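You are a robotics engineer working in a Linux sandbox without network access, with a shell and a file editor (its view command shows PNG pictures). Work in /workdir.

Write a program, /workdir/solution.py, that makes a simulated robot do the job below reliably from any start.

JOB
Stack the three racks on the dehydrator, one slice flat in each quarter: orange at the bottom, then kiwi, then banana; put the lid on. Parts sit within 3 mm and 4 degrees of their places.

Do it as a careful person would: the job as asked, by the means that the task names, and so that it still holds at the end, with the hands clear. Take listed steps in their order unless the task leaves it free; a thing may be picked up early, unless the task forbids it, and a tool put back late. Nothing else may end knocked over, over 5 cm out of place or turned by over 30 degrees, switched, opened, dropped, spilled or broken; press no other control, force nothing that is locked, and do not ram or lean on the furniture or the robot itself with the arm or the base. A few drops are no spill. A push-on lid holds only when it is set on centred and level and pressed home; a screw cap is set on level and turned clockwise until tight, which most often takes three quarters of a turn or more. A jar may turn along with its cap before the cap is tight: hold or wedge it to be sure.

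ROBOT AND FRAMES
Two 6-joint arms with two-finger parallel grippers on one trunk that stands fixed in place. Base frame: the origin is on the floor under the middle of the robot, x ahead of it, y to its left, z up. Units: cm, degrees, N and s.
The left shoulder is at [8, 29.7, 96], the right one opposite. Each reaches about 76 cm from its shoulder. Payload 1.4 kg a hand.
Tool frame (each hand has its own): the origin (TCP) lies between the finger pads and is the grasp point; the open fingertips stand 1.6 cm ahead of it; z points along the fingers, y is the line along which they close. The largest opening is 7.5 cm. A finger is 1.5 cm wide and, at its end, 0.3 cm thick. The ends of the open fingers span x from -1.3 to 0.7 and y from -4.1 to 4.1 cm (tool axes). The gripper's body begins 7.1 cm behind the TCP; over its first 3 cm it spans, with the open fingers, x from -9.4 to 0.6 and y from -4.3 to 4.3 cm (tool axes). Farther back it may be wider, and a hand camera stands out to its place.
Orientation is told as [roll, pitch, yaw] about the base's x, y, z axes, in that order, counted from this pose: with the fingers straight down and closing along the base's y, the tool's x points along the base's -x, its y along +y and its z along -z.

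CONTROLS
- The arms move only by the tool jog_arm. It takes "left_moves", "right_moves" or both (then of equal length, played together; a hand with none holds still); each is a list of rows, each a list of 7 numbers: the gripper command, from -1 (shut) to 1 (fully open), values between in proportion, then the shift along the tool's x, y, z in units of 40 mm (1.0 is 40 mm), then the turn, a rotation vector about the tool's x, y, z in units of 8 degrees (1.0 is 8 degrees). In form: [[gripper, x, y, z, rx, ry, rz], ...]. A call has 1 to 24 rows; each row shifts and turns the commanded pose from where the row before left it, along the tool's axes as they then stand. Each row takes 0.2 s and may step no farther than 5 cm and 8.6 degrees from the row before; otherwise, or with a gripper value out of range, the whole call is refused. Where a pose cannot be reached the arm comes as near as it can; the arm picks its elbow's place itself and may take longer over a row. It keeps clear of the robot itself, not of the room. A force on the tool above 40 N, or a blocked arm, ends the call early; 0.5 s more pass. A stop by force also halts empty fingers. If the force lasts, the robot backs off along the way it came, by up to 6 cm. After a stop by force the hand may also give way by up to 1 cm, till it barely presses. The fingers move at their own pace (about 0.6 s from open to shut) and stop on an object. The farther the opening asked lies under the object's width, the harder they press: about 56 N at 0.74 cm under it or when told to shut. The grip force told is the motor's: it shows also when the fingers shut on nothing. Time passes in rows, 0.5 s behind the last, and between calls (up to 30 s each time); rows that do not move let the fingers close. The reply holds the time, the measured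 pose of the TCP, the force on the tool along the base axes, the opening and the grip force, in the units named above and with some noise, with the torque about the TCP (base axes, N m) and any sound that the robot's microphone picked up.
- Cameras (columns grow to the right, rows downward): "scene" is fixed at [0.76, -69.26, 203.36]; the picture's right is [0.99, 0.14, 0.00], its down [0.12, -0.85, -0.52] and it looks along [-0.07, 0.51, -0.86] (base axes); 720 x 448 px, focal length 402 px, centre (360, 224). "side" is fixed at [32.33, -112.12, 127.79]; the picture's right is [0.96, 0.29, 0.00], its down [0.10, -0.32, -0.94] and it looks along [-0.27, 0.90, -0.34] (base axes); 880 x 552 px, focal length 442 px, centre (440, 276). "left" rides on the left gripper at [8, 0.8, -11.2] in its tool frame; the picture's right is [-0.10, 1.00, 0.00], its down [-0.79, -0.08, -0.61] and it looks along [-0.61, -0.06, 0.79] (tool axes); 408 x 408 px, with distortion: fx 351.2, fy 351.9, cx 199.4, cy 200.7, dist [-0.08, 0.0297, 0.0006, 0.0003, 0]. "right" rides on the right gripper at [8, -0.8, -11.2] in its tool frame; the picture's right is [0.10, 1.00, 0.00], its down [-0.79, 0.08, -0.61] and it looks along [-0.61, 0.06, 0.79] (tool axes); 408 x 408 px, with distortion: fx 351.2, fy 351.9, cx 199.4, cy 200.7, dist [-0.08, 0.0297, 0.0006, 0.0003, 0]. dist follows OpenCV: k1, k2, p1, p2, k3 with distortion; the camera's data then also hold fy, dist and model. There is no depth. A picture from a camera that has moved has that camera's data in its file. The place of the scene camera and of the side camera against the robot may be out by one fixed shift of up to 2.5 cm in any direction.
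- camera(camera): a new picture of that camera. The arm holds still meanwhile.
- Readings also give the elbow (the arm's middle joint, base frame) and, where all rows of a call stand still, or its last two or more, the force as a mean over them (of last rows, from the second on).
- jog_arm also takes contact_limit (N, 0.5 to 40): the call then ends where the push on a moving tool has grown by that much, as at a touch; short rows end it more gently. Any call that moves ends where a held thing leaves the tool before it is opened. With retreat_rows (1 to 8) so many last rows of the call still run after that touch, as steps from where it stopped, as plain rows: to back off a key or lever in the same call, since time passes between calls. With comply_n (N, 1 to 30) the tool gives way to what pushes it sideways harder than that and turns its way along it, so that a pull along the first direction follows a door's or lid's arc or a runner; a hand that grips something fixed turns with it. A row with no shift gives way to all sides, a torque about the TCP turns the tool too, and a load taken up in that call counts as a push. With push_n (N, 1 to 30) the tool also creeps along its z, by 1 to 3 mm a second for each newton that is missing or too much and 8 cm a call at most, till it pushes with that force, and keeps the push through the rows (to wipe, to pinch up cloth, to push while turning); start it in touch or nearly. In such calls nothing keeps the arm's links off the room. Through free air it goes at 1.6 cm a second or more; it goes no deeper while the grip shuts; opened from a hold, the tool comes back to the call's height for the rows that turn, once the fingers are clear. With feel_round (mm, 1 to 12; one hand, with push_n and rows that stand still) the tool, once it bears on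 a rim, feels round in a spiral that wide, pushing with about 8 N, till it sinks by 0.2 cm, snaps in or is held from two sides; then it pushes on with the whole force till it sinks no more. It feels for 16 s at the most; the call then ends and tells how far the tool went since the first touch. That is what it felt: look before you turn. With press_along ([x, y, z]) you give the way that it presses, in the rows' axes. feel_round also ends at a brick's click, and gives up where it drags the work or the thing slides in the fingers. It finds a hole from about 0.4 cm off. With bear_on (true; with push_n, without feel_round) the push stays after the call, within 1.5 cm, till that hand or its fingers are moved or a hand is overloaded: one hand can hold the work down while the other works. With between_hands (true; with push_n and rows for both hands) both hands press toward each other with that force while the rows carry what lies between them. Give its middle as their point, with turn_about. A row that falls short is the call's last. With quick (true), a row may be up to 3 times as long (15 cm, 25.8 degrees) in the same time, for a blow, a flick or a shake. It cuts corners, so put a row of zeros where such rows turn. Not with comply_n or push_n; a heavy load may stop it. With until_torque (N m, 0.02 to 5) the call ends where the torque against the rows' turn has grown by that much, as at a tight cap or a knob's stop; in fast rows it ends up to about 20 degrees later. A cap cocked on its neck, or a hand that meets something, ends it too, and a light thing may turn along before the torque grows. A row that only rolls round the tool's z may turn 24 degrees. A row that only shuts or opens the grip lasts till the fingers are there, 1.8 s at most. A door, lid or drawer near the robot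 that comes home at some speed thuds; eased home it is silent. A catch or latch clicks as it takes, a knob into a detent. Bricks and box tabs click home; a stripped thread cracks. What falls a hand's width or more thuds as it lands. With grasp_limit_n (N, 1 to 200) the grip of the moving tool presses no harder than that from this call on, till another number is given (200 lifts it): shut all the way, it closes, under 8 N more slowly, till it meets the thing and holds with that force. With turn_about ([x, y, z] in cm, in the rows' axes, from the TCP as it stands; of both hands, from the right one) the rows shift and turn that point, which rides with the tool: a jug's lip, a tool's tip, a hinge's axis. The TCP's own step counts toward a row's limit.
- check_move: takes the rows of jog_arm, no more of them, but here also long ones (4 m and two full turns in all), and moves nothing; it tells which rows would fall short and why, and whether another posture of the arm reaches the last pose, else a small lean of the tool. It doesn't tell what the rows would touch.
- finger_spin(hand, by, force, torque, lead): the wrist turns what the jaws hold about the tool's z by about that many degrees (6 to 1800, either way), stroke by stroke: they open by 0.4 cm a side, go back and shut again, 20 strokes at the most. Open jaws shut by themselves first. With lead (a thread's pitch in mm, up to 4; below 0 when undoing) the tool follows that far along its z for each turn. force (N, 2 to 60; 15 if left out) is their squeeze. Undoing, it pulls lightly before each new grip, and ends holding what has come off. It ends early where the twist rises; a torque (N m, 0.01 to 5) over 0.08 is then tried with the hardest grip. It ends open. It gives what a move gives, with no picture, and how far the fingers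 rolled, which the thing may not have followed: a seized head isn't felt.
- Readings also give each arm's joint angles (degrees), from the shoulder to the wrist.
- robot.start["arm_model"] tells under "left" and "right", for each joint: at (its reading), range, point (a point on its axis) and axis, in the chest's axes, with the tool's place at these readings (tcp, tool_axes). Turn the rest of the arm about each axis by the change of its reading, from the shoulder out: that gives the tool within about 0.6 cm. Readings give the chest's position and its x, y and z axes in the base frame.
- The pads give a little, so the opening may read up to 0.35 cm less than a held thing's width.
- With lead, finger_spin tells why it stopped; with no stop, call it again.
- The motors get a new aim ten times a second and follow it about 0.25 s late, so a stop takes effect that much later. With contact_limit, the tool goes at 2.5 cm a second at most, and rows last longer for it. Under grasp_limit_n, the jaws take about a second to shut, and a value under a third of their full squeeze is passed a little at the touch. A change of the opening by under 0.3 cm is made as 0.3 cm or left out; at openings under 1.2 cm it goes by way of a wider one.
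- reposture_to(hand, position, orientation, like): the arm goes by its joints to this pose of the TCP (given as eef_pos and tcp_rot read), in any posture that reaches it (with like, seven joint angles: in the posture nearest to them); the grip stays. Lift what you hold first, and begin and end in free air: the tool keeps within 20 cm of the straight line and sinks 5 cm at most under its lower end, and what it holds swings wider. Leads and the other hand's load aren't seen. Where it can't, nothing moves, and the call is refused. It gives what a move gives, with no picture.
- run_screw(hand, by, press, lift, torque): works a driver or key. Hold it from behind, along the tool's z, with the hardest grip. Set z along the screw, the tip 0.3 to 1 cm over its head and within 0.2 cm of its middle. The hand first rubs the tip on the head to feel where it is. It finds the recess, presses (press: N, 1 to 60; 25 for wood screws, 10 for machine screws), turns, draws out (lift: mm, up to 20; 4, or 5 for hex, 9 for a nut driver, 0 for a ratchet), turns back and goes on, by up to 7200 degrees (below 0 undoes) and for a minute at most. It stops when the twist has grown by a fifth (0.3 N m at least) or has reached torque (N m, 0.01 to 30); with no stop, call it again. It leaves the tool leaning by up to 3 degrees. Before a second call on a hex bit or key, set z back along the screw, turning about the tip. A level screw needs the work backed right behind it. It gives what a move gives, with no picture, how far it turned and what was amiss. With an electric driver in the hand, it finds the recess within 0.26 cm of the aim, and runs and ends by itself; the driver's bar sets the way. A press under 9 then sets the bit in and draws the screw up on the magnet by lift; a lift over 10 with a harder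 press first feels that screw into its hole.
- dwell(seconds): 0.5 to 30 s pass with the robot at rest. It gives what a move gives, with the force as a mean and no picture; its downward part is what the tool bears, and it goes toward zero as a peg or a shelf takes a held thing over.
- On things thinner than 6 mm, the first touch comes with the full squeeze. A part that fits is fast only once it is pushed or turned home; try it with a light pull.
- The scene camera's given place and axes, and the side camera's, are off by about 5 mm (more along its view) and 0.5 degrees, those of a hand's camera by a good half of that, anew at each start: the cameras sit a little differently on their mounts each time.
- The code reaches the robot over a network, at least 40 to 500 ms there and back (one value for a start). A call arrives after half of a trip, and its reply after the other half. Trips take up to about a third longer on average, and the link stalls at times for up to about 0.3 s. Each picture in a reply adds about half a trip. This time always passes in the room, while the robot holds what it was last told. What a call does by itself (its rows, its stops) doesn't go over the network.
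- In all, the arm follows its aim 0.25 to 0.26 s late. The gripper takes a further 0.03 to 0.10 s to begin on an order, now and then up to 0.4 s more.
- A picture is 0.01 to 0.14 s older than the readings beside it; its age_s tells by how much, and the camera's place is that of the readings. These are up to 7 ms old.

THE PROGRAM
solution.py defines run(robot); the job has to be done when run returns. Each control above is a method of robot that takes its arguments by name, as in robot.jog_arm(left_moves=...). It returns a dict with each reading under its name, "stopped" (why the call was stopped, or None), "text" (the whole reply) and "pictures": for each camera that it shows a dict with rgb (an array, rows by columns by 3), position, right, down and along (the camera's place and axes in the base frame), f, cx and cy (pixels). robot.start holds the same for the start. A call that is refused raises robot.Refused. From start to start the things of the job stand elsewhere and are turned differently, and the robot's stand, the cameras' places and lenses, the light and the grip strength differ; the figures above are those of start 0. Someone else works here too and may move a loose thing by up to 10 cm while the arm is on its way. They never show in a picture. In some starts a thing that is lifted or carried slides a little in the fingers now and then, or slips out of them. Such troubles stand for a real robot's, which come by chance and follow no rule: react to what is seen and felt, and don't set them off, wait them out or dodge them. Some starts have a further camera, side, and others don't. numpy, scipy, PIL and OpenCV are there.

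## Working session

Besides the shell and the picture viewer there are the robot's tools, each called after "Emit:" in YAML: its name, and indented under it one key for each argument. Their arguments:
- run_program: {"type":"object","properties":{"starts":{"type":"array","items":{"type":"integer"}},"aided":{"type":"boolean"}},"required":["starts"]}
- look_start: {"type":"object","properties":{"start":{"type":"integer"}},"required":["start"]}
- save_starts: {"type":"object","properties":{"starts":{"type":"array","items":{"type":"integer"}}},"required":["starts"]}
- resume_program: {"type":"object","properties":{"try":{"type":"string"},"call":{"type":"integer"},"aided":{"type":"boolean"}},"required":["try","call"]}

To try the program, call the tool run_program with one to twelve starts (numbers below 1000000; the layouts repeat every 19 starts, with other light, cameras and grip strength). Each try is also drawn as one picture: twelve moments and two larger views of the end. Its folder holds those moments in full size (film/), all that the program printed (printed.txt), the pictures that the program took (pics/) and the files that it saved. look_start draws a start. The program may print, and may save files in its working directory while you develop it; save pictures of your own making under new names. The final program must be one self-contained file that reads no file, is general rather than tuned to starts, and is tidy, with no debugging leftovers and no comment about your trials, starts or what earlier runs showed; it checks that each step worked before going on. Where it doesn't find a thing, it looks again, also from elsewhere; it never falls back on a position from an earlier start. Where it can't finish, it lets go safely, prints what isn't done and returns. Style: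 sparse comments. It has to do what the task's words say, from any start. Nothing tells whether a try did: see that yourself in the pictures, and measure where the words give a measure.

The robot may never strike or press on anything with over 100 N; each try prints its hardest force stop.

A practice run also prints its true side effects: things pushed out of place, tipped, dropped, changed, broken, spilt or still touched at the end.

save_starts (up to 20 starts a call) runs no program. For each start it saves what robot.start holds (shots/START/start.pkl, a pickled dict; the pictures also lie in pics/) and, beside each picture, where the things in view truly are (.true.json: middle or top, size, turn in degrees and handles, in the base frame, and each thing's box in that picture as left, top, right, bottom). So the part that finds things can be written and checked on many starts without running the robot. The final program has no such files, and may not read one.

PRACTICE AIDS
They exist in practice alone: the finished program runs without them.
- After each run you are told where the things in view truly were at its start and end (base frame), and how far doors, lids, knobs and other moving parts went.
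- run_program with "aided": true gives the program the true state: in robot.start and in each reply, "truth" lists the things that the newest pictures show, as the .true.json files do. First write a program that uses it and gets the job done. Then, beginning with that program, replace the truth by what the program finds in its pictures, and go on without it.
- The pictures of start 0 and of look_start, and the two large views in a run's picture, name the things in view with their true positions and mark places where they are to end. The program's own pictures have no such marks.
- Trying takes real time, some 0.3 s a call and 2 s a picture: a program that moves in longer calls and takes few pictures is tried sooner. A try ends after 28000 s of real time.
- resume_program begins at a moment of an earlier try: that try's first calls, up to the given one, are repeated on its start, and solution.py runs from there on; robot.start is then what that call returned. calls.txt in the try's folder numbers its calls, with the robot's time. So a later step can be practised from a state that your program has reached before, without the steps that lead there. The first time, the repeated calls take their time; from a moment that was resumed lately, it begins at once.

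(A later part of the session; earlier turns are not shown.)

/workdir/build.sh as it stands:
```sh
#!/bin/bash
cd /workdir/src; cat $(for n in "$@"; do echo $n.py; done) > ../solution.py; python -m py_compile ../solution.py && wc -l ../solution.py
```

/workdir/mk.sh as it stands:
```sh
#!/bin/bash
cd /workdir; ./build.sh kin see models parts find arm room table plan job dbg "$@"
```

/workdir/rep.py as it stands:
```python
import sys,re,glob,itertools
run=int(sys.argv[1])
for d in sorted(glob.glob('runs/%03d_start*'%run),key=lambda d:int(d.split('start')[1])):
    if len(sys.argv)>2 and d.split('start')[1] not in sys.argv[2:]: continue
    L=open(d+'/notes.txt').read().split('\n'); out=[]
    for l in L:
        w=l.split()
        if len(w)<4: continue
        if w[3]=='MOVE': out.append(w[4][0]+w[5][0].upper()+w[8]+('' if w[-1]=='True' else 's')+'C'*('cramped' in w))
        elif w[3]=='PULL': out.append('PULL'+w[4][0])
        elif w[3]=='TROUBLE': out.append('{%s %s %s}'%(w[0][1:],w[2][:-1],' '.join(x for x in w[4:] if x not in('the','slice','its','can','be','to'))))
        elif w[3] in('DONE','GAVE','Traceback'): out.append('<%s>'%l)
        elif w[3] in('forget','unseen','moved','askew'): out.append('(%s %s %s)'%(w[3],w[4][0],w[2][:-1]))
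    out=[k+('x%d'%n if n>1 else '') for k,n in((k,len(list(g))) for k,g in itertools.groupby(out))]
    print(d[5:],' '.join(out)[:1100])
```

```bash
cd /workdir && python3 -c "
import cv2,numpy as np
ims=[cv2.imread(f'runs/032_start{s}/p{p}.png') for s,ps in ((2,(72,73,74,76)),(13,(76,78,79,90))) for p in ps]
cv2.imwrite('v/g.png',np.vstack([np.hstack(ims[:4]),np.hstack(ims[4:])]))
"; grep -n "askew l\|at grasp\|seen lid" runs/032_start2/notes.txt | tail -20 | cut -c1-220;  grep -n "askew l\|at grasp\|seen lid" runs/032_start13/notes.txt | tail -24 | cut -c1-220
```

```text
118:[291 515 p76] seen lid [0. 0. 0. 0. 0. 0.] None
119:[294 520 p76] at grasp [ 0.5 -0.2  0.4  0.2  0.1  0.1] lag [ 0.1 -0.9  0.2  0.2  0.   0.1] F [-0.3, -0.3, 0.2]
123:[305 538 p78] askew lid [24.13 58.35 76.29] 0.10
124:[305 538 p78] seen lid [0. 0. 0. 0. 0. 0.] None
125:[307 542 p78] at grasp [-0.1 -0.   0.8  0.3  0.1 -0.1] lag [0. 0. 0. 0. 0. 0.] F [0.3, -0.4, 0.1]
129:[318 560 p80] askew lid [24.18 58.22 76.3 ] 0.07
130:[318 560 p80] seen lid [0. 0. 0. 0. 0. 0.] None
131:[321 566 p80] at grasp [-0.2  0.3 -0.3 -0.1 -0.3 -0.2] lag [ 0.2  0.3  0.8 -0.  -0.2 -0.1] F [0.0, -1.2, 0.1]
135:[334 587 p82] askew lid [24.03 57.94 76.32] 0.13
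136:[334 587 p82] seen lid [0. 0. 0. 0. 0. 0.] None
137:[337 593 p82] at grasp [ 0.3 -0.7 -0.9 -0.   0.1  0.2] lag [ 0.4 -0.1  1.   0.2  0.1  0.1] F [0.0, 1.7, 4.9]
141:[350 614 p84] askew lid [24.23 57.95 76.38] 0.12
142:[350 614 p84] seen lid [0. 0. 0. 0. 0. 0.] None
143:[353 619 p84] at grasp [ 1.1  0.5 -0.2 -0.   0.  -0.2] lag [-0.5 -0.8  0.8 -0.1  0.  -0.3] F [-1.3, -0.1, 0.6]
147:[364 637 p86] askew lid [24.07 58.07 76.37] 0.13
148:[364 637 p86] seen lid [0. 0. 0. 0. 0. 0.] None
149:[368 644 p86] at grasp [-0.2 -0.9 -0.8  0.2 -0.   0.1] lag [-1.3 -1.7 -0.2  0.3 -0.1  0.1] F [-0.4, -0.6, 0.5]
153:[379 663 p88] askew lid [24.05 57.95 76.28] 0.15
154:[379 663 p88] seen lid [0. 0. 0. 0. 0. 0.] None
155:[383 669 p88] at grasp [ 0.1 -0.7 -0.7 -0.1  0.  -0.1] lag [-1.1  0.1  1.2  0.1 -0.2 -0. ] F [-0.6, -1.0, 0.7]
120:[279 483 p71] at grasp [ 0.8  0.3  0.6 -0.2  0.5 -0.1] lag [ 2.4 -0.1  1.   0.1  0.3  0.1] F [-2.8, 2.7, -0.5]
125:[296 510 p76] askew lid [59.8  23.96 76.63] 0.14
127:[300 519 p78] askew lid [59.79 24.12 76.66] 0.24
128:[300 519 p78] seen lid [0. 0. 0. 0. 0. 0.] None
129:[303 524 p78] at grasp [ 0.2 -0.5  0.5  0.2  0.2  0.2] lag [-0.1 -0.9  1.1  0.2  0.1  0.1] F [-2.6, -0.1, 0.8]
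134:[327 546 p80] askew lid [59.82 24.   76.58] 0.30
136:[332 557 p82] askew lid [59.76 23.7  76.75] 0.37
140:[337 568 p84] askew lid [59.84 24.06 76.6 ] 0.29
144:[342 580 p86] askew lid [59.81 24.16 76.63] 0.34
145:[342 580 p86] seen lid [0. 0. 0. 0. 0. 0.] None
146:[346 587 p86] at grasp [-0.4  0.3 -0.1  0.1 -0.   0.2] lag [0.4 0.1 0.6 0.3 0.4 0.4] F [1.7, -0.5, 1.1]
151:[366 605 p88] askew lid [59.95 23.96 76.61] 0.26
153:[370 616 p90] askew lid [59.87 23.64 76.75] 0.53
154:[370 616 p90] seen lid [0. 0. 0. 0. 0. 0.] None
155:[373 622 p90] at grasp [ 0.9 -0.4  0.2 -0.2  0.2 -0.3] lag [ 0.7  0.8  1.1 -0.2  0.1 -0.2] F [-3.2, 1.3, -0.1]
159:[385 641 p92] askew lid [60.05 23.89 76.69] 0.49
160:[385 641 p92] seen lid [0. 0. 0. 0. 0. 0.] None
161:[387 646 p92] at grasp [-0.  -0.3  0.3 -0.  -0.1 -0. ] lag [0. 0. 0. 0. 0. 0.] F [-3.0, 0.8, -0.3]
165:[401 667 p94] askew lid [60.1  24.09 76.64] 0.34
166:[401 667 p94] seen lid [0. 0. 0. 0. 0. 0.] None
167:[405 674 p94] at grasp [-0.2  1.1 -0.5 -0.5  0.2  0.3] lag [ 0.8  0.9 -0.1 -0.   0.1  0.5] F [3.1, -0.5, 3.4]
171:[417 694 p96] askew lid [60.7  23.58 76.71] 0.39
172:[417 694 p96] seen lid [0. 0. 0. 0. 0. 0.] None
173:[420 700 p96] at grasp [-0.2 -0.4 -0.4  0.1  0.   0. ] lag [ 0.9  0.4  0.3  0.1  0.  -0. ] F [-0.8, 0.3, -0.1]
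```

View /workdir/v/g.png

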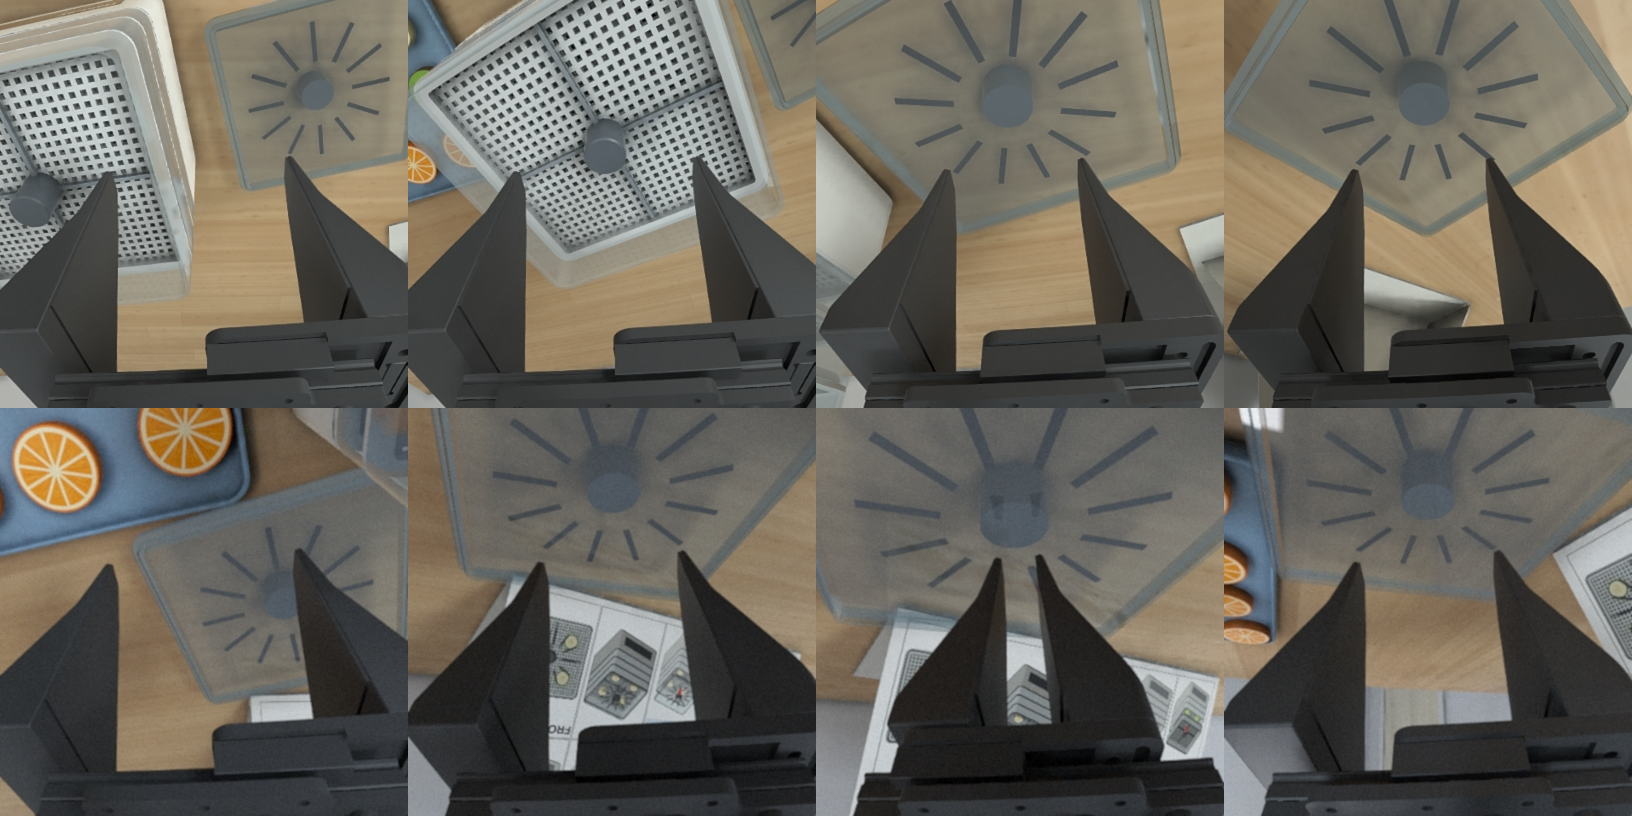

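```bash
cd /workdir && ./mk.sh && cp -r src src_033 && tail -60 solution.py
```

```text
2336 ../solution.py
    return min(ts, key=lambda t: np.linalg.norm(np.array(t['centre']) - frame[:3, 3]), default=None)

def told_near(frame, kind):
    t = truth_near(frame, kind)
    return t and 'T%s %d t%d' % (t['centre'], t['yaw'] % 90, t['tilt'])

def check(frame, kind):
    t = truth_near(frame, kind)
    return t and 'err%s t%d' % (((frame[:3, 3] - [*t['centre'][:2], (t['foot_top_z'][0] + t['foot_top_z'][1] - t['size'][2]) / 2 + kind.origin]) * 10).round(), t['tilt'])

def true_offset(frame, kind):
    t, r = truth_near(frame, kind), truth_near(frame, Rack)
    return t and r and ((turn(-r['yaw']) @ (np.array(t['centre']) - r['centre']))[:2], t['tilt'], round(t['foot_top_z'][0] - r['foot_top_z'][0], 1))

def spy_measure(owner, kind_of):
    inner = owner.__dict__['measure']; inner = getattr(inner, '__func__', inner)
    def measure(self, view, guess, *a, **k):
        fit = inner(self, view, guess, *a, **k)
        MEAS.append(dict(kind=self.name, pic=CLOCK[2] - 1, frame=view.frame, guess=guess, free=np.packbits(view.free), cast=getattr(view, 'arm').cast, kw=k, sig=float(view.gray[:9, :9].sum()),
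                         fit=fit and (fit.frame, fit.share, fit.count, getattr(fit, 'lead', None))))
        return fit
    owner.measure = measure if owner is Fruit else classmethod(measure)
for _k in (Rack, Lid, Fruit): spy_measure(_k, None)

import io
NAMES = dict(Base=Base, Rack=Rack, Lid=Lid, Tray=Tray, Place=Place, Arm=Arm, Calibration=Calibration, Kinematics=Kinematics, Job=Job, ORANGE=ORANGE, KIWI=KIWI, BANANA=BANANA)
class Saver(pickle.Pickler):
    def persistent_id(self, o):
        if isinstance(o, Spy): return 'robot'
        return next((k for k, v in NAMES.items() if v is o), None)
class Loader(pickle.Unpickler):
    def persistent_load(self, k): return NAMES[k]
def checkpoint(job):
    shots, job.shots = job.shots, {a: [] for a in job.arms}
    Saver(open('ck%d.pkl' % CLOCK[1], 'wb')).dump(job); job.shots = shots; note('ck')
_persist = Job.persist
def persist(self, step, *a, **k):
    def both(): checkpoint(self); return step()
    return _persist(self, both, *a, **k)
Job.persist = persist
RESUME, EXP = None, None

def run(robot):
    robot = NAMES['robot'] = Spy(robot)
    try:
        job = Loader(open(RESUME, 'rb')).load() if RESUME else Job(robot)
        try:
            if EXP: EXP(job)
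            elif RESUME:
                CLOCK[1] = int(RESUME.split('ck')[-1][:-4])
                for kind, fruit in LAYERS[len(job.stack) - 1:]: job.persist(functools.partial(job.add, kind, fruit))
            else: job.do()
            note('DONE')
        except Trouble as t:
            note('GAVE UP', t); print('gave up', t)
        for arm in job.arms: job.park(arm)
    except Exception:
        note(traceback.format_exc()); print(traceback.format_exc()[-300:])
    finally:
        dump()
```

Emit:
run_program:
  starts: [38,39,40,42,43,44,48,49,50,52,55,60]
  aided: true

```text
start 38: the program ran to its end; ended at 951 s after 586 calls; force stops 0; side effects: none; picture: runs/033_start38/film.png
truly, at the start (base frame, cm): dehydrator base middle [49.5, 28.6, 78.2], turned 95.0 degrees; drying rack middle [44.2, 48.3, 76.0], turned -81.0 degrees; orange slice middle [55.4, 11.0, 75.0], turned 97.0 degrees; orange slice middle [56.3, 3.7, 75.0], turned 147.0 degrees; orange slice middle [57.2, -3.7, 75.0], turned -163.0 degrees; orange slice middle [69.5, -11.7, 74.5], turned -106.0 degrees; drying rack middle [65.8, 59.0, 76.0], turned -84.0 degrees; kiwi slice middle [48.4, 10.2, 75.0], turned 97.0 degrees; kiwi slice middle [49.3, 2.8, 75.0], turned 147.0 degrees; kiwi slice middle [50.3, -4.5, 75.0], turned -163.0 degrees; kiwi slice middle [51.2, -11.9, 75.0], turned -113.0 degrees; drying rack middle [40.6, 77.7, 76.0], turned -77.0 degrees; banana slice middle [40.7, 6.4, 75.1], turned 14.0 degrees; banana slice middle [41.4, 0.5, 75.1], turned 44.0 degrees; banana slice middle [44.3, -5.3, 75.1], turned -163.0 degrees; banana slice middle [45.2, -12.6, 75.1], turned -113.0 degrees
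truly, at the end (base frame, cm): dehydrator base middle [49.5, 28.6, 78.2], turned 95.0 degrees; drying rack middle [49.6, 28.7, 83.8], turned -175.0 degrees; orange slice middle [44.8, 32.7, 82.7], turned 170.0 degrees; orange slice middle [53.5, 33.5, 82.7], turned -135.0 degrees; orange slice middle [54.3, 24.6, 82.7], turned -173.0 degrees; orange slice middle [45.6, 24.0, 82.7], turned -100.0 degrees; drying rack middle [49.5, 28.7, 90.4], turned -85.0 degrees; kiwi slice middle [53.5, 33.5, 86.0], turned -174.0 degrees; kiwi slice middle [45.4, 23.8, 86.0], turned 172.0 degrees; kiwi slice middle [44.9, 32.7, 86.0], turned -109.0 degrees; kiwi slice middle [54.3, 24.8, 86.0], turned -104.0 degrees; drying rack middle [49.5, 28.7, 87.1], turned -175.0 degrees; banana slice middle [44.7, 32.7, 89.4], turned 9.0 degrees; banana slice middle [45.5, 24.0, 89.4], turned 24.0 degrees; banana slice middle [54.2, 24.7, 89.4], turned -129.0 degrees; banana slice middle [53.4, 33.4, 89.4], turned -58.0 degrees

start 39: the program ran to its end; ended at 1106 s after 666 calls; force stops 0; side effects: none; picture: runs/033_start39/film.png
truly, at the start (base frame, cm): dehydrator base middle [50.6, 27.7, 78.2], turned -89.0 degrees; drying rack middle [48.6, 51.5, 76.0], turned -94.0 degrees; orange slice middle [56.1, 9.2, 75.0], turned 87.0 degrees; orange slice middle [55.8, 1.8, 75.0], turned 137.0 degrees; orange slice middle [55.4, -5.6, 75.0], turned -173.0 degrees; orange slice middle [55.0, -13.0, 75.0], turned -123.0 degrees; drying rack middle [72.8, 58.5, 76.0], turned -177.0 degrees; kiwi slice middle [49.1, 9.6, 75.0], turned 87.0 degrees; kiwi slice middle [48.8, 2.2, 75.0], turned 137.0 degrees; kiwi slice middle [48.4, -5.2, 75.0], turned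 -173.0 degrees; kiwi slice middle [48.0, -12.6, 75.0], turned -123.0 degrees; drying rack middle [49.1, 74.2, 76.0], turned -15.0 degrees; banana slice middle [43.2, 9.9, 75.1], turned 87.0 degrees; banana slice middle [42.8, 2.5, 75.1], turned 137.0 degrees; banana slice middle [42.4, -4.9, 75.1], turned -173.0 degrees; banana slice middle [42.0, -12.3, 75.1], turned -123.0 degrees
truly, at the end (base frame, cm): dehydrator base middle [50.6, 27.7, 78.2], turned -89.0 degrees; drying rack middle [50.6, 27.7, 83.8], turned -89.0 degrees; orange slice middle [46.3, 32.0, 82.7], turned 67.0 degrees; orange slice middle [46.3, 23.4, 82.7], turned 139.0 degrees; orange slice middle [55.0, 23.3, 82.7], turned 178.0 degrees; orange slice middle [55.0, 32.2, 82.7], turned -31.0 degrees; drying rack middle [50.7, 27.8, 90.4], turned -179.0 degrees; kiwi slice middle [46.2, 31.9, 86.0], turned 83.0 degrees; kiwi slice middle [55.0, 32.0, 86.0], turned -146.0 degrees; kiwi slice middle [55.2, 23.2, 86.0], turned -171.0 degrees; kiwi slice middle [46.3, 23.3, 86.0], turned -83.0 degrees; drying rack middle [50.7, 27.7, 87.1], turned -89.0 degrees; banana slice middle [55.0, 32.2, 89.4], turned 119.0 degrees; banana slice middle [46.1, 32.0, 89.4], turned 178.0 degrees; banana slice middle [46.2, 23.3, 89.4], turned -142.0 degrees; banana slice middle [55.1, 23.5, 89.4], turned -82.0 degrees

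start 40: the program ran to its end; ended at 845 s after 531 calls; force stops 0; side effects: none; picture: runs/033_start40/film.png
truly, at the start (base frame, cm): dehydrator base middle [38.4, 40.6, 78.2], turned -48.0 degrees; drying rack middle [21.3, 57.2, 76.0], turned -62.0 degrees; orange slice middle [50.5, 27.2, 75.0], turned 122.0 degrees; orange slice middle [54.4, 20.9, 75.0], turned 172.0 degrees; orange slice middle [58.3, 14.6, 75.0], turned -138.0 degrees; orange slice middle [62.1, 8.3, 75.0], turned -88.0 degrees; drying rack middle [40.4, 68.1, 76.0], turned 39.0 degrees; kiwi slice middle [44.6, 23.5, 75.0], turned 122.0 degrees; kiwi slice middle [48.4, 17.2, 75.0], turned 172.0 degrees; kiwi slice middle [52.3, 10.9, 75.0], turned -138.0 degrees; kiwi slice middle [56.2, 4.6, 75.0], turned -88.0 degrees; drying rack middle [10.2, 79.5, 76.0], turned 106.0 degrees; banana slice middle [39.4, 20.4, 75.1], turned 122.0 degrees; banana slice middle [43.3, 14.1, 75.1], turned 172.0 degrees; banana slice middle [47.2, 7.8, 75.1], turned -138.0 degrees; banana slice middle [51.1, 1.5, 75.1], turned -88.0 degrees
truly, at the end (base frame, cm): dehydrator base middle [38.4, 40.6, 78.2], turned -48.0 degrees; drying rack middle [38.4, 40.6, 87.1], turned -138.0 degrees; orange slice middle [32.3, 41.0, 82.7], turned 148.0 degrees; orange slice middle [38.1, 34.5, 82.7], turned -166.0 degrees; orange slice middle [38.9, 46.7, 82.7], turned -41.0 degrees; orange slice middle [44.7, 40.3, 82.7], turned -81.0 degrees; drying rack middle [38.4, 40.6, 90.4], turned -48.0 degrees; kiwi slice middle [32.2, 41.0, 86.0], turned 131.0 degrees; kiwi slice middle [38.1, 34.4, 86.0], turned -87.0 degrees; kiwi slice middle [44.6, 40.2, 86.0], turned -116.0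 degrees; kiwi slice middle [38.8, 46.7, 86.0], turned 24.0 degrees; drying rack middle [38.5, 40.6, 83.8], turned 42.0 degrees; banana slice middle [32.1, 40.9, 89.4], turned 145.0 degrees; banana slice middle [44.6, 40.1, 89.4], turned -142.0 degrees; banana slice middle [38.7, 46.7, 89.4], turned -92.0 degrees; banana slice middle [38.0, 34.4, 89.4], turned -67.0 degrees

start 42: the program ran to its end; ended at 1067 s after 536 calls; force stops 0; side effects: none; picture: runs/033_start42/film.png
truly, at the start (base frame, cm): dehydrator base middle [49.3, 18.4, 78.2], turned -115.0 degrees; drying rack middle [57.2, 41.3, 76.0], turned -120.0 degrees; orange slice middle [43.7, 2.5, 75.0], turned 58.0 degrees; orange slice middle [39.8, -3.8, 75.0], turned 108.0 degrees; orange slice middle [35.9, -10.1, 75.0], turned 158.0 degrees; orange slice middle [32.0, -16.4, 75.0], turned -152.0 degrees; drying rack middle [77.0, 28.9, 76.0], turned 140.0 degrees; kiwi slice middle [37.7, 6.2, 75.0], turned 58.0 degrees; kiwi slice middle [33.8, -0.1, 75.0], turned 108.0 degrees; kiwi slice middle [29.9, -6.4, 75.0], turned 158.0 degrees; kiwi slice middle [26.1, -12.7, 75.0], turned -152.0 degrees; drying rack middle [75.2, 57.7, 76.0], turned -53.0 degrees; banana slice middle [30.7, 9.6, 75.1], turned -147.0 degrees; banana slice middle [28.7, 3.1, 75.1], turned 108.0 degrees; banana slice middle [24.8, -3.2, 75.1], turned 158.0 degrees; banana slice middle [21.0, -9.5, 75.1], turned -152.0 degrees
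truly, at the end (base frame, cm): dehydrator base middle [49.3, 18.4, 78.2], turned -115.0 degrees; drying rack middle [49.4, 18.3, 83.8], turned -115.0 degrees; orange slice middle [47.2, 24.0, 82.7], turned 164.0 degrees; orange slice middle [55.0, 20.3, 82.7], turned -121.0 degrees; orange slice middle [51.4, 12.4, 82.7], turned -142.0 degrees; drying rack middle [49.4, 18.3, 90.4], turned 154.0 degrees; kiwi slice middle [43.6, 16.3, 86.0], turned 133.0 degrees; kiwi slice middle [55.1, 20.3, 86.0], turned 174.0 degrees; kiwi slice middle [47.4, 24.1, 86.0], turned -157.0 degrees; kiwi slice middle [51.5, 12.5, 86.0], turned -142.0 degrees; drying rack middle [49.4, 18.3, 87.1], turned -116.0 degrees; banana slice middle [47.4, 24.1, 89.4], turned -112.0 degrees; banana slice middle [51.4, 12.5, 89.4], turned 134.0 degrees; banana slice middle [55.2, 20.4, 89.4], turned -142.0 degrees; banana slice middle [43.5, 16.2, 89.4], turned -101.0 degrees; dehydrator lid middle [49.3, 18.4, 93.6], turned 154.0 degrees

start 43: the program ran to its end; ended at 972 s after 553 calls; force stops 0; side effects: none; picture: runs/033_start43/film.png
truly, at the start (base frame, cm): dehydrator base middle [44.5, 38.1, 78.2], turned -112.0 degrees; drying rack middle [46.7, 61.3, 76.0], turned -99.0 degrees; orange slice middle [45.8, 20.5, 75.0], turned 79.0 degrees; orange slice middle [44.4, 13.2, 75.0], turned 129.0 degrees; orange slice middle [43.0, 5.9, 75.0], turned 179.0 degrees; orange slice middle [50.8, -6.5, 74.5], turned 113.0 degrees; drying rack middle [70.3, 64.1, 76.0], turned 12.0 degrees; kiwi slice middle [38.9, 21.8, 75.0], turned 79.0 degrees; kiwi slice middle [37.5, 14.5, 75.0], turned 129.0 degrees; kiwi slice middle [36.1, 7.2, 75.0], turned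 179.0 degrees; kiwi slice middle [34.7, 0.0, 75.0], turned -131.0 degrees; drying rack middle [48.7, 84.9, 76.0], turned -169.0 degrees; banana slice middle [33.0, 22.9, 75.1], turned 79.0 degrees; banana slice middle [31.6, 15.6, 75.1], turned 129.0 degrees; banana slice middle [30.2, 8.4, 75.1], turned 179.0 degrees; banana slice middle [28.8, 1.1, 75.1], turned -131.0 degrees
truly, at the end (base frame, cm): dehydrator base middle [44.5, 38.1, 78.2], turned -112.0 degrees; drying rack middle [44.4, 38.1, 83.8], turned -112.0 degrees; orange slice middle [50.0, 40.4, 82.7], turned 62.0 degrees; orange slice middle [42.0, 43.7, 82.7], turned -173.0 degrees; orange slice middle [38.7, 35.7, 82.7], turned -118.0 degrees; orange slice middle [46.9, 32.4, 82.7], turned 93.0 degrees; drying rack middle [44.4, 38.1, 87.1], turned -22.0 degrees; kiwi slice middle [38.7, 35.7, 86.0], turned 142.0 degrees; kiwi slice middle [42.0, 43.8, 86.0], turned 167.0 degrees; kiwi slice middle [46.9, 32.3, 86.0], turned 162.0 degrees; kiwi slice middle [50.1, 40.5, 86.0], turned -49.0 degrees; drying rack middle [44.4, 38.1, 90.4], turned 158.0 degrees; banana slice middle [46.8, 32.3, 89.4], turned 97.0 degrees; banana slice middle [38.7, 35.7, 89.4], turned 155.0 degrees; banana slice middle [50.2, 40.5, 89.4], turned -128.0 degrees; banana slice middle [42.0, 43.7, 89.4], turned -58.0 degrees

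start 44: the program ran to its end; ended at 1119 s after 602 calls; force stops 0; side effects: none; picture: runs/033_start44/film.png
truly, at the start (base frame, cm): dehydrator base middle [53.6, 19.1, 78.2], turned -82.0 degrees; drying rack middle [47.8, 40.6, 76.0], turned -86.0 degrees; orange slice middle [57.2, 1.4, 75.0], turned 92.0 degrees; orange slice middle [57.5, -6.0, 75.0], turned 142.0 degrees; orange slice middle [57.7, -13.3, 75.0], turned -168.0 degrees; orange slice middle [58.0, -20.7, 75.0], turned -118.0 degrees; drying rack middle [72.1, 43.9, 76.0], turned 17.0 degrees; kiwi slice middle [50.2, 1.2, 75.0], turned 92.0 degrees; kiwi slice middle [50.5, -6.2, 75.0], turned 142.0 degrees; kiwi slice middle [50.7, -13.6, 75.0], turned -168.0 degrees; kiwi slice middle [51.0, -21.0, 75.0], turned -118.0 degrees; drying rack middle [46.9, 62.8, 76.0], turned -101.0 degrees; banana slice middle [44.2, 1.0, 75.1], turned 92.0 degrees; banana slice middle [44.5, -6.4, 75.1], turned 142.0 degrees; banana slice middle [44.7, -13.8, 75.1], turned -168.0 degrees; banana slice middle [45.0, -21.2, 75.1], turned -118.0 degrees
truly, at the end (base frame, cm): dehydrator base middle [53.6, 19.1, 78.2], turned -82.0 degrees; drying rack middle [53.6, 19.1, 87.1], turned -172.0 degrees; orange slice middle [57.3, 23.9, 82.7], turned 165.0 degrees; orange slice middle [58.5, 15.3, 82.7], turned 144.0 degrees; orange slice middle [50.0, 14.1, 82.7], turned -144.0 degrees; orange slice middle [48.7, 22.9, 82.7], turned -74.0 degrees; drying rack middle [53.6, 19.1, 90.4], turned 8.0 degrees; kiwi slice middle [48.8, 22.9, 86.0], turned 140.0 degrees; kiwi slice middle [49.9, 14.2, 86.0], turned 169.0 degrees; kiwi slice middle [58.6, 15.5, 86.0], turned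 -150.0 degrees; kiwi slice middle [57.4, 24.1, 86.0], turned -79.0 degrees; drying rack middle [53.6, 19.1, 83.8], turned -172.0 degrees; banana slice middle [48.7, 22.9, 89.4], turned 130.0 degrees; banana slice middle [49.9, 14.2, 89.4], turned 160.0 degrees; banana slice middle [57.3, 24.1, 89.4], turned -106.0 degrees; banana slice middle [58.6, 15.4, 89.4], turned -105.0 degrees

start 48: the program ran to its end; ended at 1100 s after 656 calls; force stops 0; side effects: none; picture: runs/033_start48/film.png
truly, at the start (base frame, cm): dehydrator base middle [55.4, 7.8, 78.2], turned -81.0 degrees; drying rack middle [49.2, 34.2, 76.0], turned -96.0 degrees; orange slice middle [55.2, -9.3, 75.0], turned 87.0 degrees; orange slice middle [54.8, -16.6, 75.0], turned 137.0 degrees; orange slice middle [54.4, -24.0, 75.0], turned -173.0 degrees; orange slice middle [54.0, -31.4, 75.0], turned -123.0 degrees; drying rack middle [72.2, 32.1, 76.0], turned -88.0 degrees; kiwi slice middle [48.3, -8.9, 75.0], turned 87.0 degrees; kiwi slice middle [47.8, -16.2, 75.0], turned 137.0 degrees; kiwi slice middle [47.4, -23.6, 75.0], turned -173.0 degrees; kiwi slice middle [47.0, -31.0, 75.0], turned -123.0 degrees; drying rack middle [52.2, 58.2, 76.0], turned -134.0 degrees; banana slice middle [42.3, -8.5, 75.1], turned 87.0 degrees; banana slice middle [39.6, -17.8, 75.1], turned 58.0 degrees; banana slice middle [41.4, -23.3, 75.1], turned -173.0 degrees; banana slice middle [40.5, -28.5, 75.1], turned -97.0 degrees
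truly, at the end (base frame, cm): dehydrator base middle [55.4, 7.8, 78.2], turned -81.0 degrees; drying rack middle [55.5, 7.7, 87.1], turned -171.0 degrees; orange slice middle [50.5, 11.4, 82.7], turned 156.0 degrees; orange slice middle [51.9, 2.8, 82.7], turned 156.0 degrees; orange slice middle [59.2, 12.8, 82.7], turned -105.0 degrees; drying rack middle [55.6, 7.6, 90.4], turned -81.0 degrees; kiwi slice middle [59.2, 12.7, 86.0], turned 120.0 degrees; kiwi slice middle [60.6, 4.0, 86.0], turned 165.0 degrees; kiwi slice middle [50.6, 11.4, 86.0], turned -164.0 degrees; kiwi slice middle [52.0, 2.8, 86.0], turned -164.0 degrees; drying rack middle [55.4, 7.8, 83.8], turned -171.0 degrees; banana slice middle [50.5, 11.3, 89.4], turned 142.0 degrees; banana slice middle [59.3, 12.7, 89.4], turned 82.0 degrees; banana slice middle [60.6, 4.0, 89.4], turned -159.0 degrees; banana slice middle [52.1, 2.6, 89.4], turned -108.0 degrees; dehydrator lid middle [55.6, 7.7, 93.6], turned -81.0 degrees

start 49: the program ran to its end; ended at 799 s after 455 calls; force stops 0; side effects: none; picture: runs/033_start49/film.png
truly, at the start (base frame, cm): dehydrator base middle [35.7, 37.0, 78.2], turned -103.0 degrees; drying rack middle [35.5, 61.0, 76.0], turned -93.0 degrees; orange slice middle [39.1, 20.3, 75.0], turned 83.0 degrees; orange slice middle [38.2, 13.0, 75.0], turned 133.0 degrees; orange slice middle [37.3, 5.6, 75.0], turned -177.0 degrees; orange slice middle [36.4, -1.7, 75.0], turned -127.0 degrees; drying rack middle [59.7, 62.8, 76.0], turned -81.0 degrees; kiwi slice middle [32.1, 21.1, 75.0], turned 83.0 degrees; kiwi slice middle [31.2, 13.8, 75.0], turned 133.0 degrees; kiwi slice middle [30.3, 6.4, 75.0], turned -177.0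 degrees; kiwi slice middle [29.4, -0.9, 75.0], turned -127.0 degrees; drying rack middle [39.5, 82.0, 76.0], turned -4.0 degrees; banana slice middle [24.5, 20.7, 75.1], turned -177.0 degrees; banana slice middle [25.3, 14.5, 75.1], turned 133.0 degrees; banana slice middle [24.4, 7.2, 75.1], turned -177.0 degrees; banana slice middle [23.5, -0.2, 75.1], turned -127.0 degrees
truly, at the end (base frame, cm): dehydrator base middle [35.7, 37.0, 78.2], turned -103.0 degrees; drying rack middle [35.8, 37.0, 83.8], turned -103.0 degrees; orange slice middle [38.9, 31.8, 82.7], turned 105.0 degrees; orange slice middle [40.8, 40.3, 82.7], turned -105.0 degrees; orange slice middle [32.6, 42.3, 82.7], turned -60.0 degrees; drying rack middle [35.7, 37.0, 90.4], turned -103.0 degrees; kiwi slice middle [39.1, 31.9, 86.0], turned -15.0 degrees; kiwi slice middle [30.4, 33.7, 86.0], turned -170.0 degrees; kiwi slice middle [40.9, 40.3, 86.0], turned -100.0 degrees; kiwi slice middle [32.3, 42.2, 86.0], turned -50.0 degrees; drying rack middle [35.7, 37.0, 87.1], turned -13.0 degrees; banana slice middle [40.9, 40.3, 89.4], turned -145.0 degrees; banana slice middle [32.4, 42.2, 89.4], turned -130.0 degrees; banana slice middle [39.1, 31.8, 89.4], turned -105.0 degrees; banana slice middle [30.4, 33.7, 89.4], turned -50.0 degrees; dehydrator lid middle [35.6, 37.0, 93.6], turned -103.0 degrees

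start 50: the program ran to its end; ended at 1519 s after 801 calls; force stops 0; side effects: none; picture: runs/033_start50/film.png
truly, at the start (base frame, cm): dehydrator base middle [56.8, 2.7, 78.2], turned -93.0 degrees; drying rack middle [55.1, 24.4, 76.0], turned -89.0 degrees; orange slice middle [57.9, -15.3, 75.0], turned 89.0 degrees; orange slice middle [57.8, -22.7, 75.0], turned 139.0 degrees; orange slice middle [57.6, -30.1, 75.0], turned -171.0 degrees; orange slice middle [57.5, -37.5, 75.0], turned -121.0 degrees; drying rack middle [77.0, 26.1, 76.0], turned -97.0 degrees; kiwi slice middle [50.9, -15.1, 75.0], turned 89.0 degrees; kiwi slice middle [50.8, -22.5, 75.0], turned 139.0 degrees; kiwi slice middle [50.6, -29.9, 75.0], turned -171.0 degrees; kiwi slice middle [50.5, -37.3, 75.0], turned -121.0 degrees; drying rack middle [56.1, 48.6, 76.0], turned 91.0 degrees; banana slice middle [42.7, -17.5, 75.1], turned -107.0 degrees; banana slice middle [42.6, -23.7, 75.1], turned 151.0 degrees; banana slice middle [44.6, -29.8, 75.1], turned -171.0 degrees; banana slice middle [44.5, -37.2, 75.1], turned -121.0 degrees
truly, at the end (base frame, cm): dehydrator base middle [54.6, 2.6, 78.2], turned -93.0 degrees; drying rack middle [54.5, 2.5, 83.8], turned -93.0 degrees; orange slice middle [58.5, -2.1, 82.7], turned 106.0 degrees; orange slice middle [50.3, 7.1, 82.7], turned 149.0 degrees; orange slice middle [49.7, -1.7, 82.7], turned -165.0 degrees; orange slice middle [59.0, 6.6, 82.7], turned 2.0 degrees; drying rack middle [54.3, 2.3, 90.4], turned -94.0 degrees; kiwi slice middle [59.2, 6.5, 86.0], turned 112.0 degrees; kiwi slice middle [50.2, 7.1, 86.0], turned 135.0 degrees; kiwi slice middle [58.7, -2.1, 86.0], turned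 -113.0 degrees; kiwi slice middle [49.8, -1.6, 86.0], turned 177.0 degrees; drying rack middle [54.4, 2.4, 87.1], turned -3.0 degrees; banana slice middle [58.9, 6.6, 89.4], turned -49.0 degrees; banana slice middle [50.2, 7.0, 89.4], turned 159.0 degrees; banana slice middle [58.5, -2.2, 89.4], turned -158.0 degrees; banana slice middle [49.6, -1.7, 89.4], turned -114.0 degrees

start 52: the program ran to its end; ended at 1106 s after 658 calls; force stops 0; side effects: none; picture: runs/033_start52/film.png
truly, at the start (base frame, cm): dehydrator base middle [55.0, 11.9, 78.2], turned 1.0 degrees; drying rack middle [50.8, 35.0, 76.0], turned -98.0 degrees; orange slice middle [55.0, -5.7, 75.0], turned 81.0 degrees; orange slice middle [53.9, -13.0, 75.0], turned 131.0 degrees; orange slice middle [52.7, -20.3, 75.0], turned -179.0 degrees; orange slice middle [51.6, -27.6, 75.0], turned -129.0 degrees; drying rack middle [74.9, 34.9, 76.0], turned 81.0 degrees; kiwi slice middle [48.1, -4.6, 75.0], turned 81.0 degrees; kiwi slice middle [46.9, -11.9, 75.0], turned 131.0 degrees; kiwi slice middle [45.8, -19.2, 75.0], turned -179.0 degrees; kiwi slice middle [44.7, -26.6, 75.0], turned -129.0 degrees; drying rack middle [56.1, 54.7, 76.0], turned -99.0 degrees; banana slice middle [42.1, -3.7, 75.1], turned 81.0 degrees; banana slice middle [41.0, -11.0, 75.1], turned 131.0 degrees; banana slice middle [39.9, -18.3, 75.1], turned -179.0 degrees; banana slice middle [38.8, -25.7, 75.1], turned -129.0 degrees
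truly, at the end (base frame, cm): dehydrator base middle [55.0, 11.9, 78.2], turned 1.0 degrees; drying rack middle [55.1, 11.9, 87.1], turned -179.0 degrees; orange slice middle [59.3, 16.2, 82.7], turned 148.0 degrees; orange slice middle [59.5, 7.6, 82.7], turned 126.0 degrees; orange slice middle [50.7, 7.5, 82.7], turned 161.0 degrees; orange slice middle [50.6, 16.0, 82.7], turned -61.0 degrees; drying rack middle [55.1, 11.8, 90.4], turned 0.0 degrees; kiwi slice middle [50.7, 16.3, 86.0], turned 148.0 degrees; kiwi slice middle [59.4, 16.2, 86.0], turned -174.0 degrees; kiwi slice middle [59.5, 7.6, 86.0], turned -157.0 degrees; kiwi slice middle [50.8, 7.5, 86.0], turned -116.0 degrees; drying rack middle [55.1, 11.8, 83.8], turned -179.0 degrees; banana slice middle [50.6, 16.3, 89.4], turned 112.0 degrees; banana slice middle [50.7, 7.5, 89.4], turned 157.0 degrees; banana slice middle [59.5, 16.3, 89.4], turned -114.0 degrees; banana slice middle [59.4, 7.5, 89.4], turned -107.0 degrees

start 55: the program ran to its end; ended at 1100 s after 639 calls; force stops 0; side effects: none; picture: runs/033_start55/film.png
truly, at the start (base frame, cm): dehydrator base middle [53.8, 21.7, 78.2], turned -106.0 degrees; drying rack middle [53.9, 42.9, 76.0], turned -101.0 degrees; orange slice middle [57.9, 4.8, 75.0], turned 81.0 degrees; orange slice middle [56.7, -2.5, 75.0], turned 131.0 degrees; orange slice middle [55.5, -9.8, 75.0], turned -179.0 degrees; orange slice middle [54.4, -17.1, 75.0], turned -129.0 degrees; drying rack middle [77.8, 41.2, 76.0], turned -92.0 degrees; kiwi slice middle [51.0, 5.9, 75.0], turned 81.0 degrees; kiwi slice middle [49.8, -1.4, 75.0], turned 131.0 degrees; kiwi slice middle [48.6, -8.7, 75.0], turned -179.0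 degrees; kiwi slice middle [47.5, -16.0, 75.0], turned -129.0 degrees; drying rack middle [64.1, 73.0, 76.0], turned -47.0 degrees; banana slice middle [45.0, 6.9, 75.1], turned 81.0 degrees; banana slice middle [41.5, -1.5, 75.1], turned 93.0 degrees; banana slice middle [42.0, -9.5, 75.1], turned 158.0 degrees; banana slice middle [39.6, -16.5, 75.1], turned -108.0 degrees
truly, at the end (base frame, cm): dehydrator base middle [53.8, 21.7, 78.2], turned -106.0 degrees; drying rack middle [53.8, 21.6, 83.8], turned -106.0 degrees; orange slice middle [56.7, 16.2, 82.7], turned 40.0 degrees; orange slice middle [50.8, 27.0, 82.7], turned 169.0 degrees; orange slice middle [59.3, 24.5, 82.7], turned -113.0 degrees; drying rack middle [53.7, 21.7, 90.4], turned -107.0 degrees; kiwi slice middle [48.3, 18.7, 86.0], turned 89.0 degrees; kiwi slice middle [50.8, 27.1, 86.0], turned 164.0 degrees; kiwi slice middle [56.7, 16.2, 86.0], turned -166.0 degrees; kiwi slice middle [59.2, 24.6, 86.0], turned -66.0 degrees; drying rack middle [53.8, 21.6, 87.1], turned -107.0 degrees; banana slice middle [48.2, 18.7, 89.4], turned 94.0 degrees; banana slice middle [50.9, 27.1, 89.4], turned 101.0 degrees; banana slice middle [56.6, 16.2, 89.4], turned -174.0 degrees; banana slice middle [59.1, 24.6, 89.4], turned -74.0 degrees; dehydrator lid middle [53.6, 21.8, 93.6], turned 73.0 degrees

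start 60: the program ran to its end; ended at 1171 s after 664 calls; force stops 0; side effects: none; picture: runs/033_start60/film.png
truly, at the start (base frame, cm): dehydrator base middle [55.7, 9.7, 78.2], turned 179.0 degrees; drying rack middle [48.6, 34.1, 76.0], turned -99.0 degrees; orange slice middle [56.1, -8.2, 75.0], turned 90.0 degrees; orange slice middle [56.1, -15.6, 75.0], turned 140.0 degrees; orange slice middle [56.1, -23.0, 75.0], turned -170.0 degrees; orange slice middle [56.1, -30.4, 75.0], turned -120.0 degrees; drying rack middle [72.0, 34.9, 76.0], turned 167.0 degrees; kiwi slice middle [49.1, -8.2, 75.0], turned 90.0 degrees; kiwi slice middle [49.1, -15.6, 75.0], turned 140.0 degrees; kiwi slice middle [49.1, -23.0, 75.0], turned -170.0 degrees; kiwi slice middle [49.1, -30.4, 75.0], turned -120.0 degrees; drying rack middle [53.5, 60.7, 76.0], turned 144.0 degrees; banana slice middle [43.1, -8.2, 75.1], turned 90.0 degrees; banana slice middle [43.1, -15.6, 75.1], turned 140.0 degrees; banana slice middle [43.1, -23.0, 75.1], turned -170.0 degrees; banana slice middle [41.0, -31.9, 75.1], turned 151.0 degrees
truly, at the end (base frame, cm): dehydrator base middle [55.7, 9.7, 78.2], turned 179.0 degrees; drying rack middle [55.7, 9.7, 87.1], turned 179.0 degrees; orange slice middle [60.0, 5.2, 82.7], turned 37.0 degrees; orange slice middle [51.2, 5.4, 82.7], turned 114.0 degrees; orange slice middle [60.3, 13.9, 82.7], turned -85.0 degrees; orange slice middle [51.4, 14.1, 82.7], turned -7.0 degrees; drying rack middle [55.7, 9.7, 90.4], turned 179.0 degrees; kiwi slice middle [51.5, 14.2, 86.0], turned 149.0 degrees; kiwi slice middle [59.9, 5.3, 86.0], turned 159.0 degrees; kiwi slice middle [51.3, 5.3, 86.0], turned 168.0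 degrees; kiwi slice middle [60.2, 14.0, 86.0], turned -106.0 degrees; drying rack middle [55.8, 9.6, 83.8], turned 89.0 degrees; banana slice middle [51.6, 14.1, 89.4], turned 134.0 degrees; banana slice middle [51.2, 5.4, 89.4], turned 164.0 degrees; banana slice middle [60.3, 13.9, 89.4], turned -107.0 degrees; banana slice middle [60.0, 5.2, 89.4], turned 169.0 degrees
```

```bash
cd /workdir && python3 rep.py 33 | cut -c1-900; python3 fin.py 33; cat fin.py
```

```text
033_start38 rL12 oL28 oL32 oL20 oR48s oL28 oL32 rL28 kL28 kL24 kL20 kL32 PULLr rL28 bL24 bL28 bL12x2 PULLlx2 lL52s lL20 (moved l p121) {560 p121 lid lies elsewhere} lL20 <[585 948 p127] DONE>
033_start39 rL12 oL32 oL28 oL36 oL28 oL32x2 rL28 (moved r p62) {250 p62 rack lies elsewhere} rL28 kL24x2 kL4 kL28x2 PULLr rL28 bL12x2 bL20 bL24 PULLl lR48s lL16 {631 p131 left arm was stopped on way} (askew l p132) lL16 <[665 1102 p138] DONE>
033_start40 rL12 oL32 oL0 oL28x2 rL4 kL4 kL28 kL24 kL0x2 rL12 bL12x3 bL20 bL12 lL56s lL12 <[530 842 p123] DONE>
033_start42 rL20 oL28x3 oL0 oL32 PULLr rL28 kL28 kL24 kL28 kL4 PULLr rL28 bL12 bL24 bL28 bL0 bL12 lR12s lL20 <[535 1062 p124] DONE>
033_start43 rL16 (moved r p26) {64 p26 rack lies elsewhere} rL12 oL0 oL32 oL12 oL32x2 PULLr rL24 kL24 kL4 kL24 kL28 PULLr rL24 bL12x2 bL16x2 bL8 lL28 <[552 968 p122] DONE>
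033_start44 rL20 oL36 oL32 oR32s oL28 oR32s oL32 rL20 kL28 kL20 kL36 kR16s kL28 PULLr rL28 bL12 bL20 bL28 bL40 PULLl lR56s lL28 <[601 1114 p125] DONE>
033_start48 rL28 oR28 oR32 oR48s oL36 oR32s oL28 rL28 kL36 kR32 kR40 kL28 kL36 kL32 rL40 bL24 bR32 bL40 bL36 lR52s lL40 <[654 1093 p129] DONE>
033_start49 rL12 oL28x3 oL0 rL32 kL24 kL0 kL24 kL32 rL36 bL12 bL4 bR44s bL16x2 lL24 <[454 796 p104] DONE>
033_start50 rL28 (moved r p26) {63 p26 rack lies elsewhere} rL28 PULLb oR28 oR32 oR36 oR44s oL32 oL40 rL28 kR28 kR36x2 kR40s kL36 kL40 PULLr rL28 bR28 bR36 bR40 bR12s bL36 bR40 PULLl (askew l p142) lR56s {705 p145 lid lies elsewhere} lR56s lR36 {750 p154 lid cannot put down as it is held} lR36 <[799 1511 p164] DONE>
033_start52 rL24 oL36 oR36 (moved r p39) oR20s oL36 oR16s oL28 rL24 kL32 kL16 kL36 kR12s kL24 kL36 PULLr rL28 bL24 bL16 bL32 bL36x2 lR52s lL32 (moved l p129) {628 p129 lid lies elsewhere} lL32 <[657 1101 p136] DONE>
033_start55 rL16 oL36 oL28 oR40s oL32 oR36s oL28 oL32 PULLr rL28 kL28x2 kL32 kL16 PULLr rL28 bL16 bL28 bL16 bL40s {523 p109 hand cannot get at banana} bR44sC bL28 PULLl lR48s lL24 <[638 1096 p131] DONE>
033_start60 rL28 oR32 oR44s oL36 oR20s oL36 oR16s oL36x2 rL28 kL24 kL36 kR40 kR12s kL28 rL40 bL20 bL28 bL36 bR40s (unseen b p112) {538 p113 hand cannot get at banana} bR12s {554 p115 banana slipped out} bR32s {563 p117 hand cannot get at banana} bR12sC bL36 lR52s lL36 <[662 1165 p137] DONE>
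38 R83.8(1,-1,0d,t0) o0.6/1.3 o1.0/1.6 o1.3/0.6 o0.5/1.7 | R87.1(1,-0,0d,t0) k0.6/1.6 k1.9/1.3 k1.5/1.9 k1.0/1.9 | R90.4(1,-0,0d,t0) b0.6/1.3 b0.5/1.5 b0.5/0.9 b0.9/1.0
39 R83.8(0,0,0d,t0) o1.6/1.6 o1.6/1.6 o1.1/1.1 o1.1/1.1 | R87.1(0,1,0d,t0) k1.1/1.2 k1.6/1.8 k2.0/2.4 k1.1/0.6 | R90.4(-1,1,0d,t0) b0.6/1.1 b1.8/0.4 b2.0/1.1 b0.6/1.1
40 R83.8(1,1,0d,t0) o0.8/1.1 o1.1/0.9 o1.1/2.0 o0.3/1.2 | R87.1(0,0,0d,t0) k0.8/0.8 k0.3/0.3 k0.8/0.8 k1.1/1.1 | R90.4(0,0,0d,t0) b1.2/1.2 b1.8/1.8 b0.9/0.9 b0.8/0.8
42 R83.8(0,1,0d,t0) o0.8/0.8 o1.5/2.2 o2.5/2.5 o1.4/1.8 | R87.1(0,1,-1d,t0) k0.6/1.2 k1.6/2.2 k0.6/2.5 k1.0/1.1 | R90.4(0,1,-1d,t0) b0.6/2.5 b0.6/0.8 b1.0/1.4 b0.9/0.8 | L75.9(395,257,-22d,t0)
43 R83.8(0,-1,0d,t0) o1.6/2.3 o1.0/1.3 o0.2/1.0 o0.8/0.2 | R87.1(0,-1,0d,t0) k0.2/1.0 k0.2/0.8 k1.3/1.0 k0.2/1.0 | R90.4(0,-1,0d,t0) b1.0/1.6 b0.2/1.0 b1.0/0.2 b1.0/1.3
44 R83.8(0,0,0d,t0) o1.5/1.5 o0.9/0.9 o1.4/1.4 o0.9/0.9 | R87.1(0,0,0d,t0) k1.6/1.6 k0.5/0.5 k1.4/1.4 k0.9/0.9 | R90.4(0,0,0d,t0) b0.9/0.9 b0.5/0.5 b0.6/0.6 b0.6/0.6
48 R83.8(0,0,0d,t0) o0.4/0.4 o1.2/1.2 o1.4/1.4 o1.6/1.6 | R87.1(1,1,0d,t0) k0.6/1.9 k1.1/2.5 k1.3/2.2 k1.8/2.4 | R90.4(2,2,0d,t0) b1.1/1.8 b1.1/2.8 b0.4/2.5 b1.4/3.9
49 R83.8(-0,1,0d,t0) o0.5/0.6 o1.9/1.0 o2.5/1.5 o0.9/1.9 | R87.1(0,0,0d,t0) k1.9/1.9 k0.5/0.5 k0.6/0.6 k1.3/1.3 | R90.4(0,0,0d,t0) b0.6/0.6 b0.6/0.6 b1.3/1.3 b0.5/0.5
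50 R83.8(1,-1,0d,t0) o1.4/2.6 o0.6/1.9 o2.0/3.3 o1.1/2.5 | R87.1(2,-2,0d,t0) k2.0/2.4 k1.1/2.8 k1.9/1.1 k1.4/2.0 | R90.4(3,-3,-1d,t0) b2.5/3.4 b0.4/3.3 b2.2/3.1 b0.7/4.3
52 R83.8(1,-1,0d,t0) o1.2/1.6 o1.2/0.4 o1.8/0.6 o1.1/2.1 | R87.1(1,-0,0d,t0) k1.1/1.8 k1.6/1.8 k0.6/0.4 k0.6/1.2 | R90.4(1,-1,-1d,t0) b1.7/1.1 b0.8/0.6 b1.2/2.0 b1.1/1.1
55 R83.8(1,0,0d,t0) o1.0/1.3 o0.2/1.2 o1.3/2.2 o2.7/2.1 | R87.1(1,0,-1d,t0) k0.3/0.8 k1.0/0.2 k0.7/1.3 k1.2/1.0 | R90.4(0,-1,-1d,t0) b1.0/1.8 b1.3/1.0 b0.3/2.2 b0.7/1.6
60 R83.8(-1,1,0d,t0) o1.2/0.4 o1.8/0.4 o0.4/1.8 o1.1/0.6 | R87.1(0,0,0d,t0) k1.1/1.1 k1.2/1.2 k1.1/1.1 k0.4/0.4 | R90.4(0,0,0d,t0) b2.1/2.1 b0.4/0.4 b1.8/1.8 b0.4/0.4
from tools import *
import sys
def turn2(d): c,s=np.cos(np.radians(d)),np.sin(np.radians(d)); return np.array([[c,-s],[s,c]])
def final(run):
    L=pickle.load(open(rundir(run)+'/log.pkl','rb')); T=[r['truth'] for n,k,r in L if r.get('truth')]
    last=T[-1]; base=[t for TT in T for t in TT if 'base' in t['name']][-1]; B=np.array(base['centre'][:2]); R=turn2(-base['yaw'])
    on=[t for t in last if np.hypot(*(t['centre'][:2]-B))<9]
    racks=sorted([t for t in on if 'rack' in t['name']],key=lambda t:t['centre'][2]); out=[]
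    lids=[t for TT in T for t in TT if 'lid' in t['name']]
    for t in racks+lids[-1:]:
        d=R@(t['centre'][:2]-B)*10; s='%s%.1f(%.0f,%.0f,%.0fd,t%d)'%(t['name'].split()[-1][0].upper(),t['centre'][2],*d,(t['yaw']-base['yaw']+45)%90-45,t['tilt'])
        for u in on:
            if 'slice' in u['name'] and -2<u['centre'][2]-t['centre'][2]<1:
                s+=' %s%.1f/%.1f'%(u['name'][0],10*np.hypot(*(abs(turn2(-t['yaw'])@(np.array(u['centre'][:2])-t['centre'][:2]))-4.38)),10*np.hypot(*(abs(R@(u['centre'][:2]-B))-4.38)))+('t%d'%u['tilt'] if u['tilt'] else '')
        out.append(s)
    return ' | '.join(out)
if __name__=='__main__':
    r=int(sys.argv[1])
    for s in sys.argv[2:] or sorted(int(d.split('start')[1]) for d in glob.glob('runs/%03d_start*'%r)): print(s,final((r,int(s))))
```

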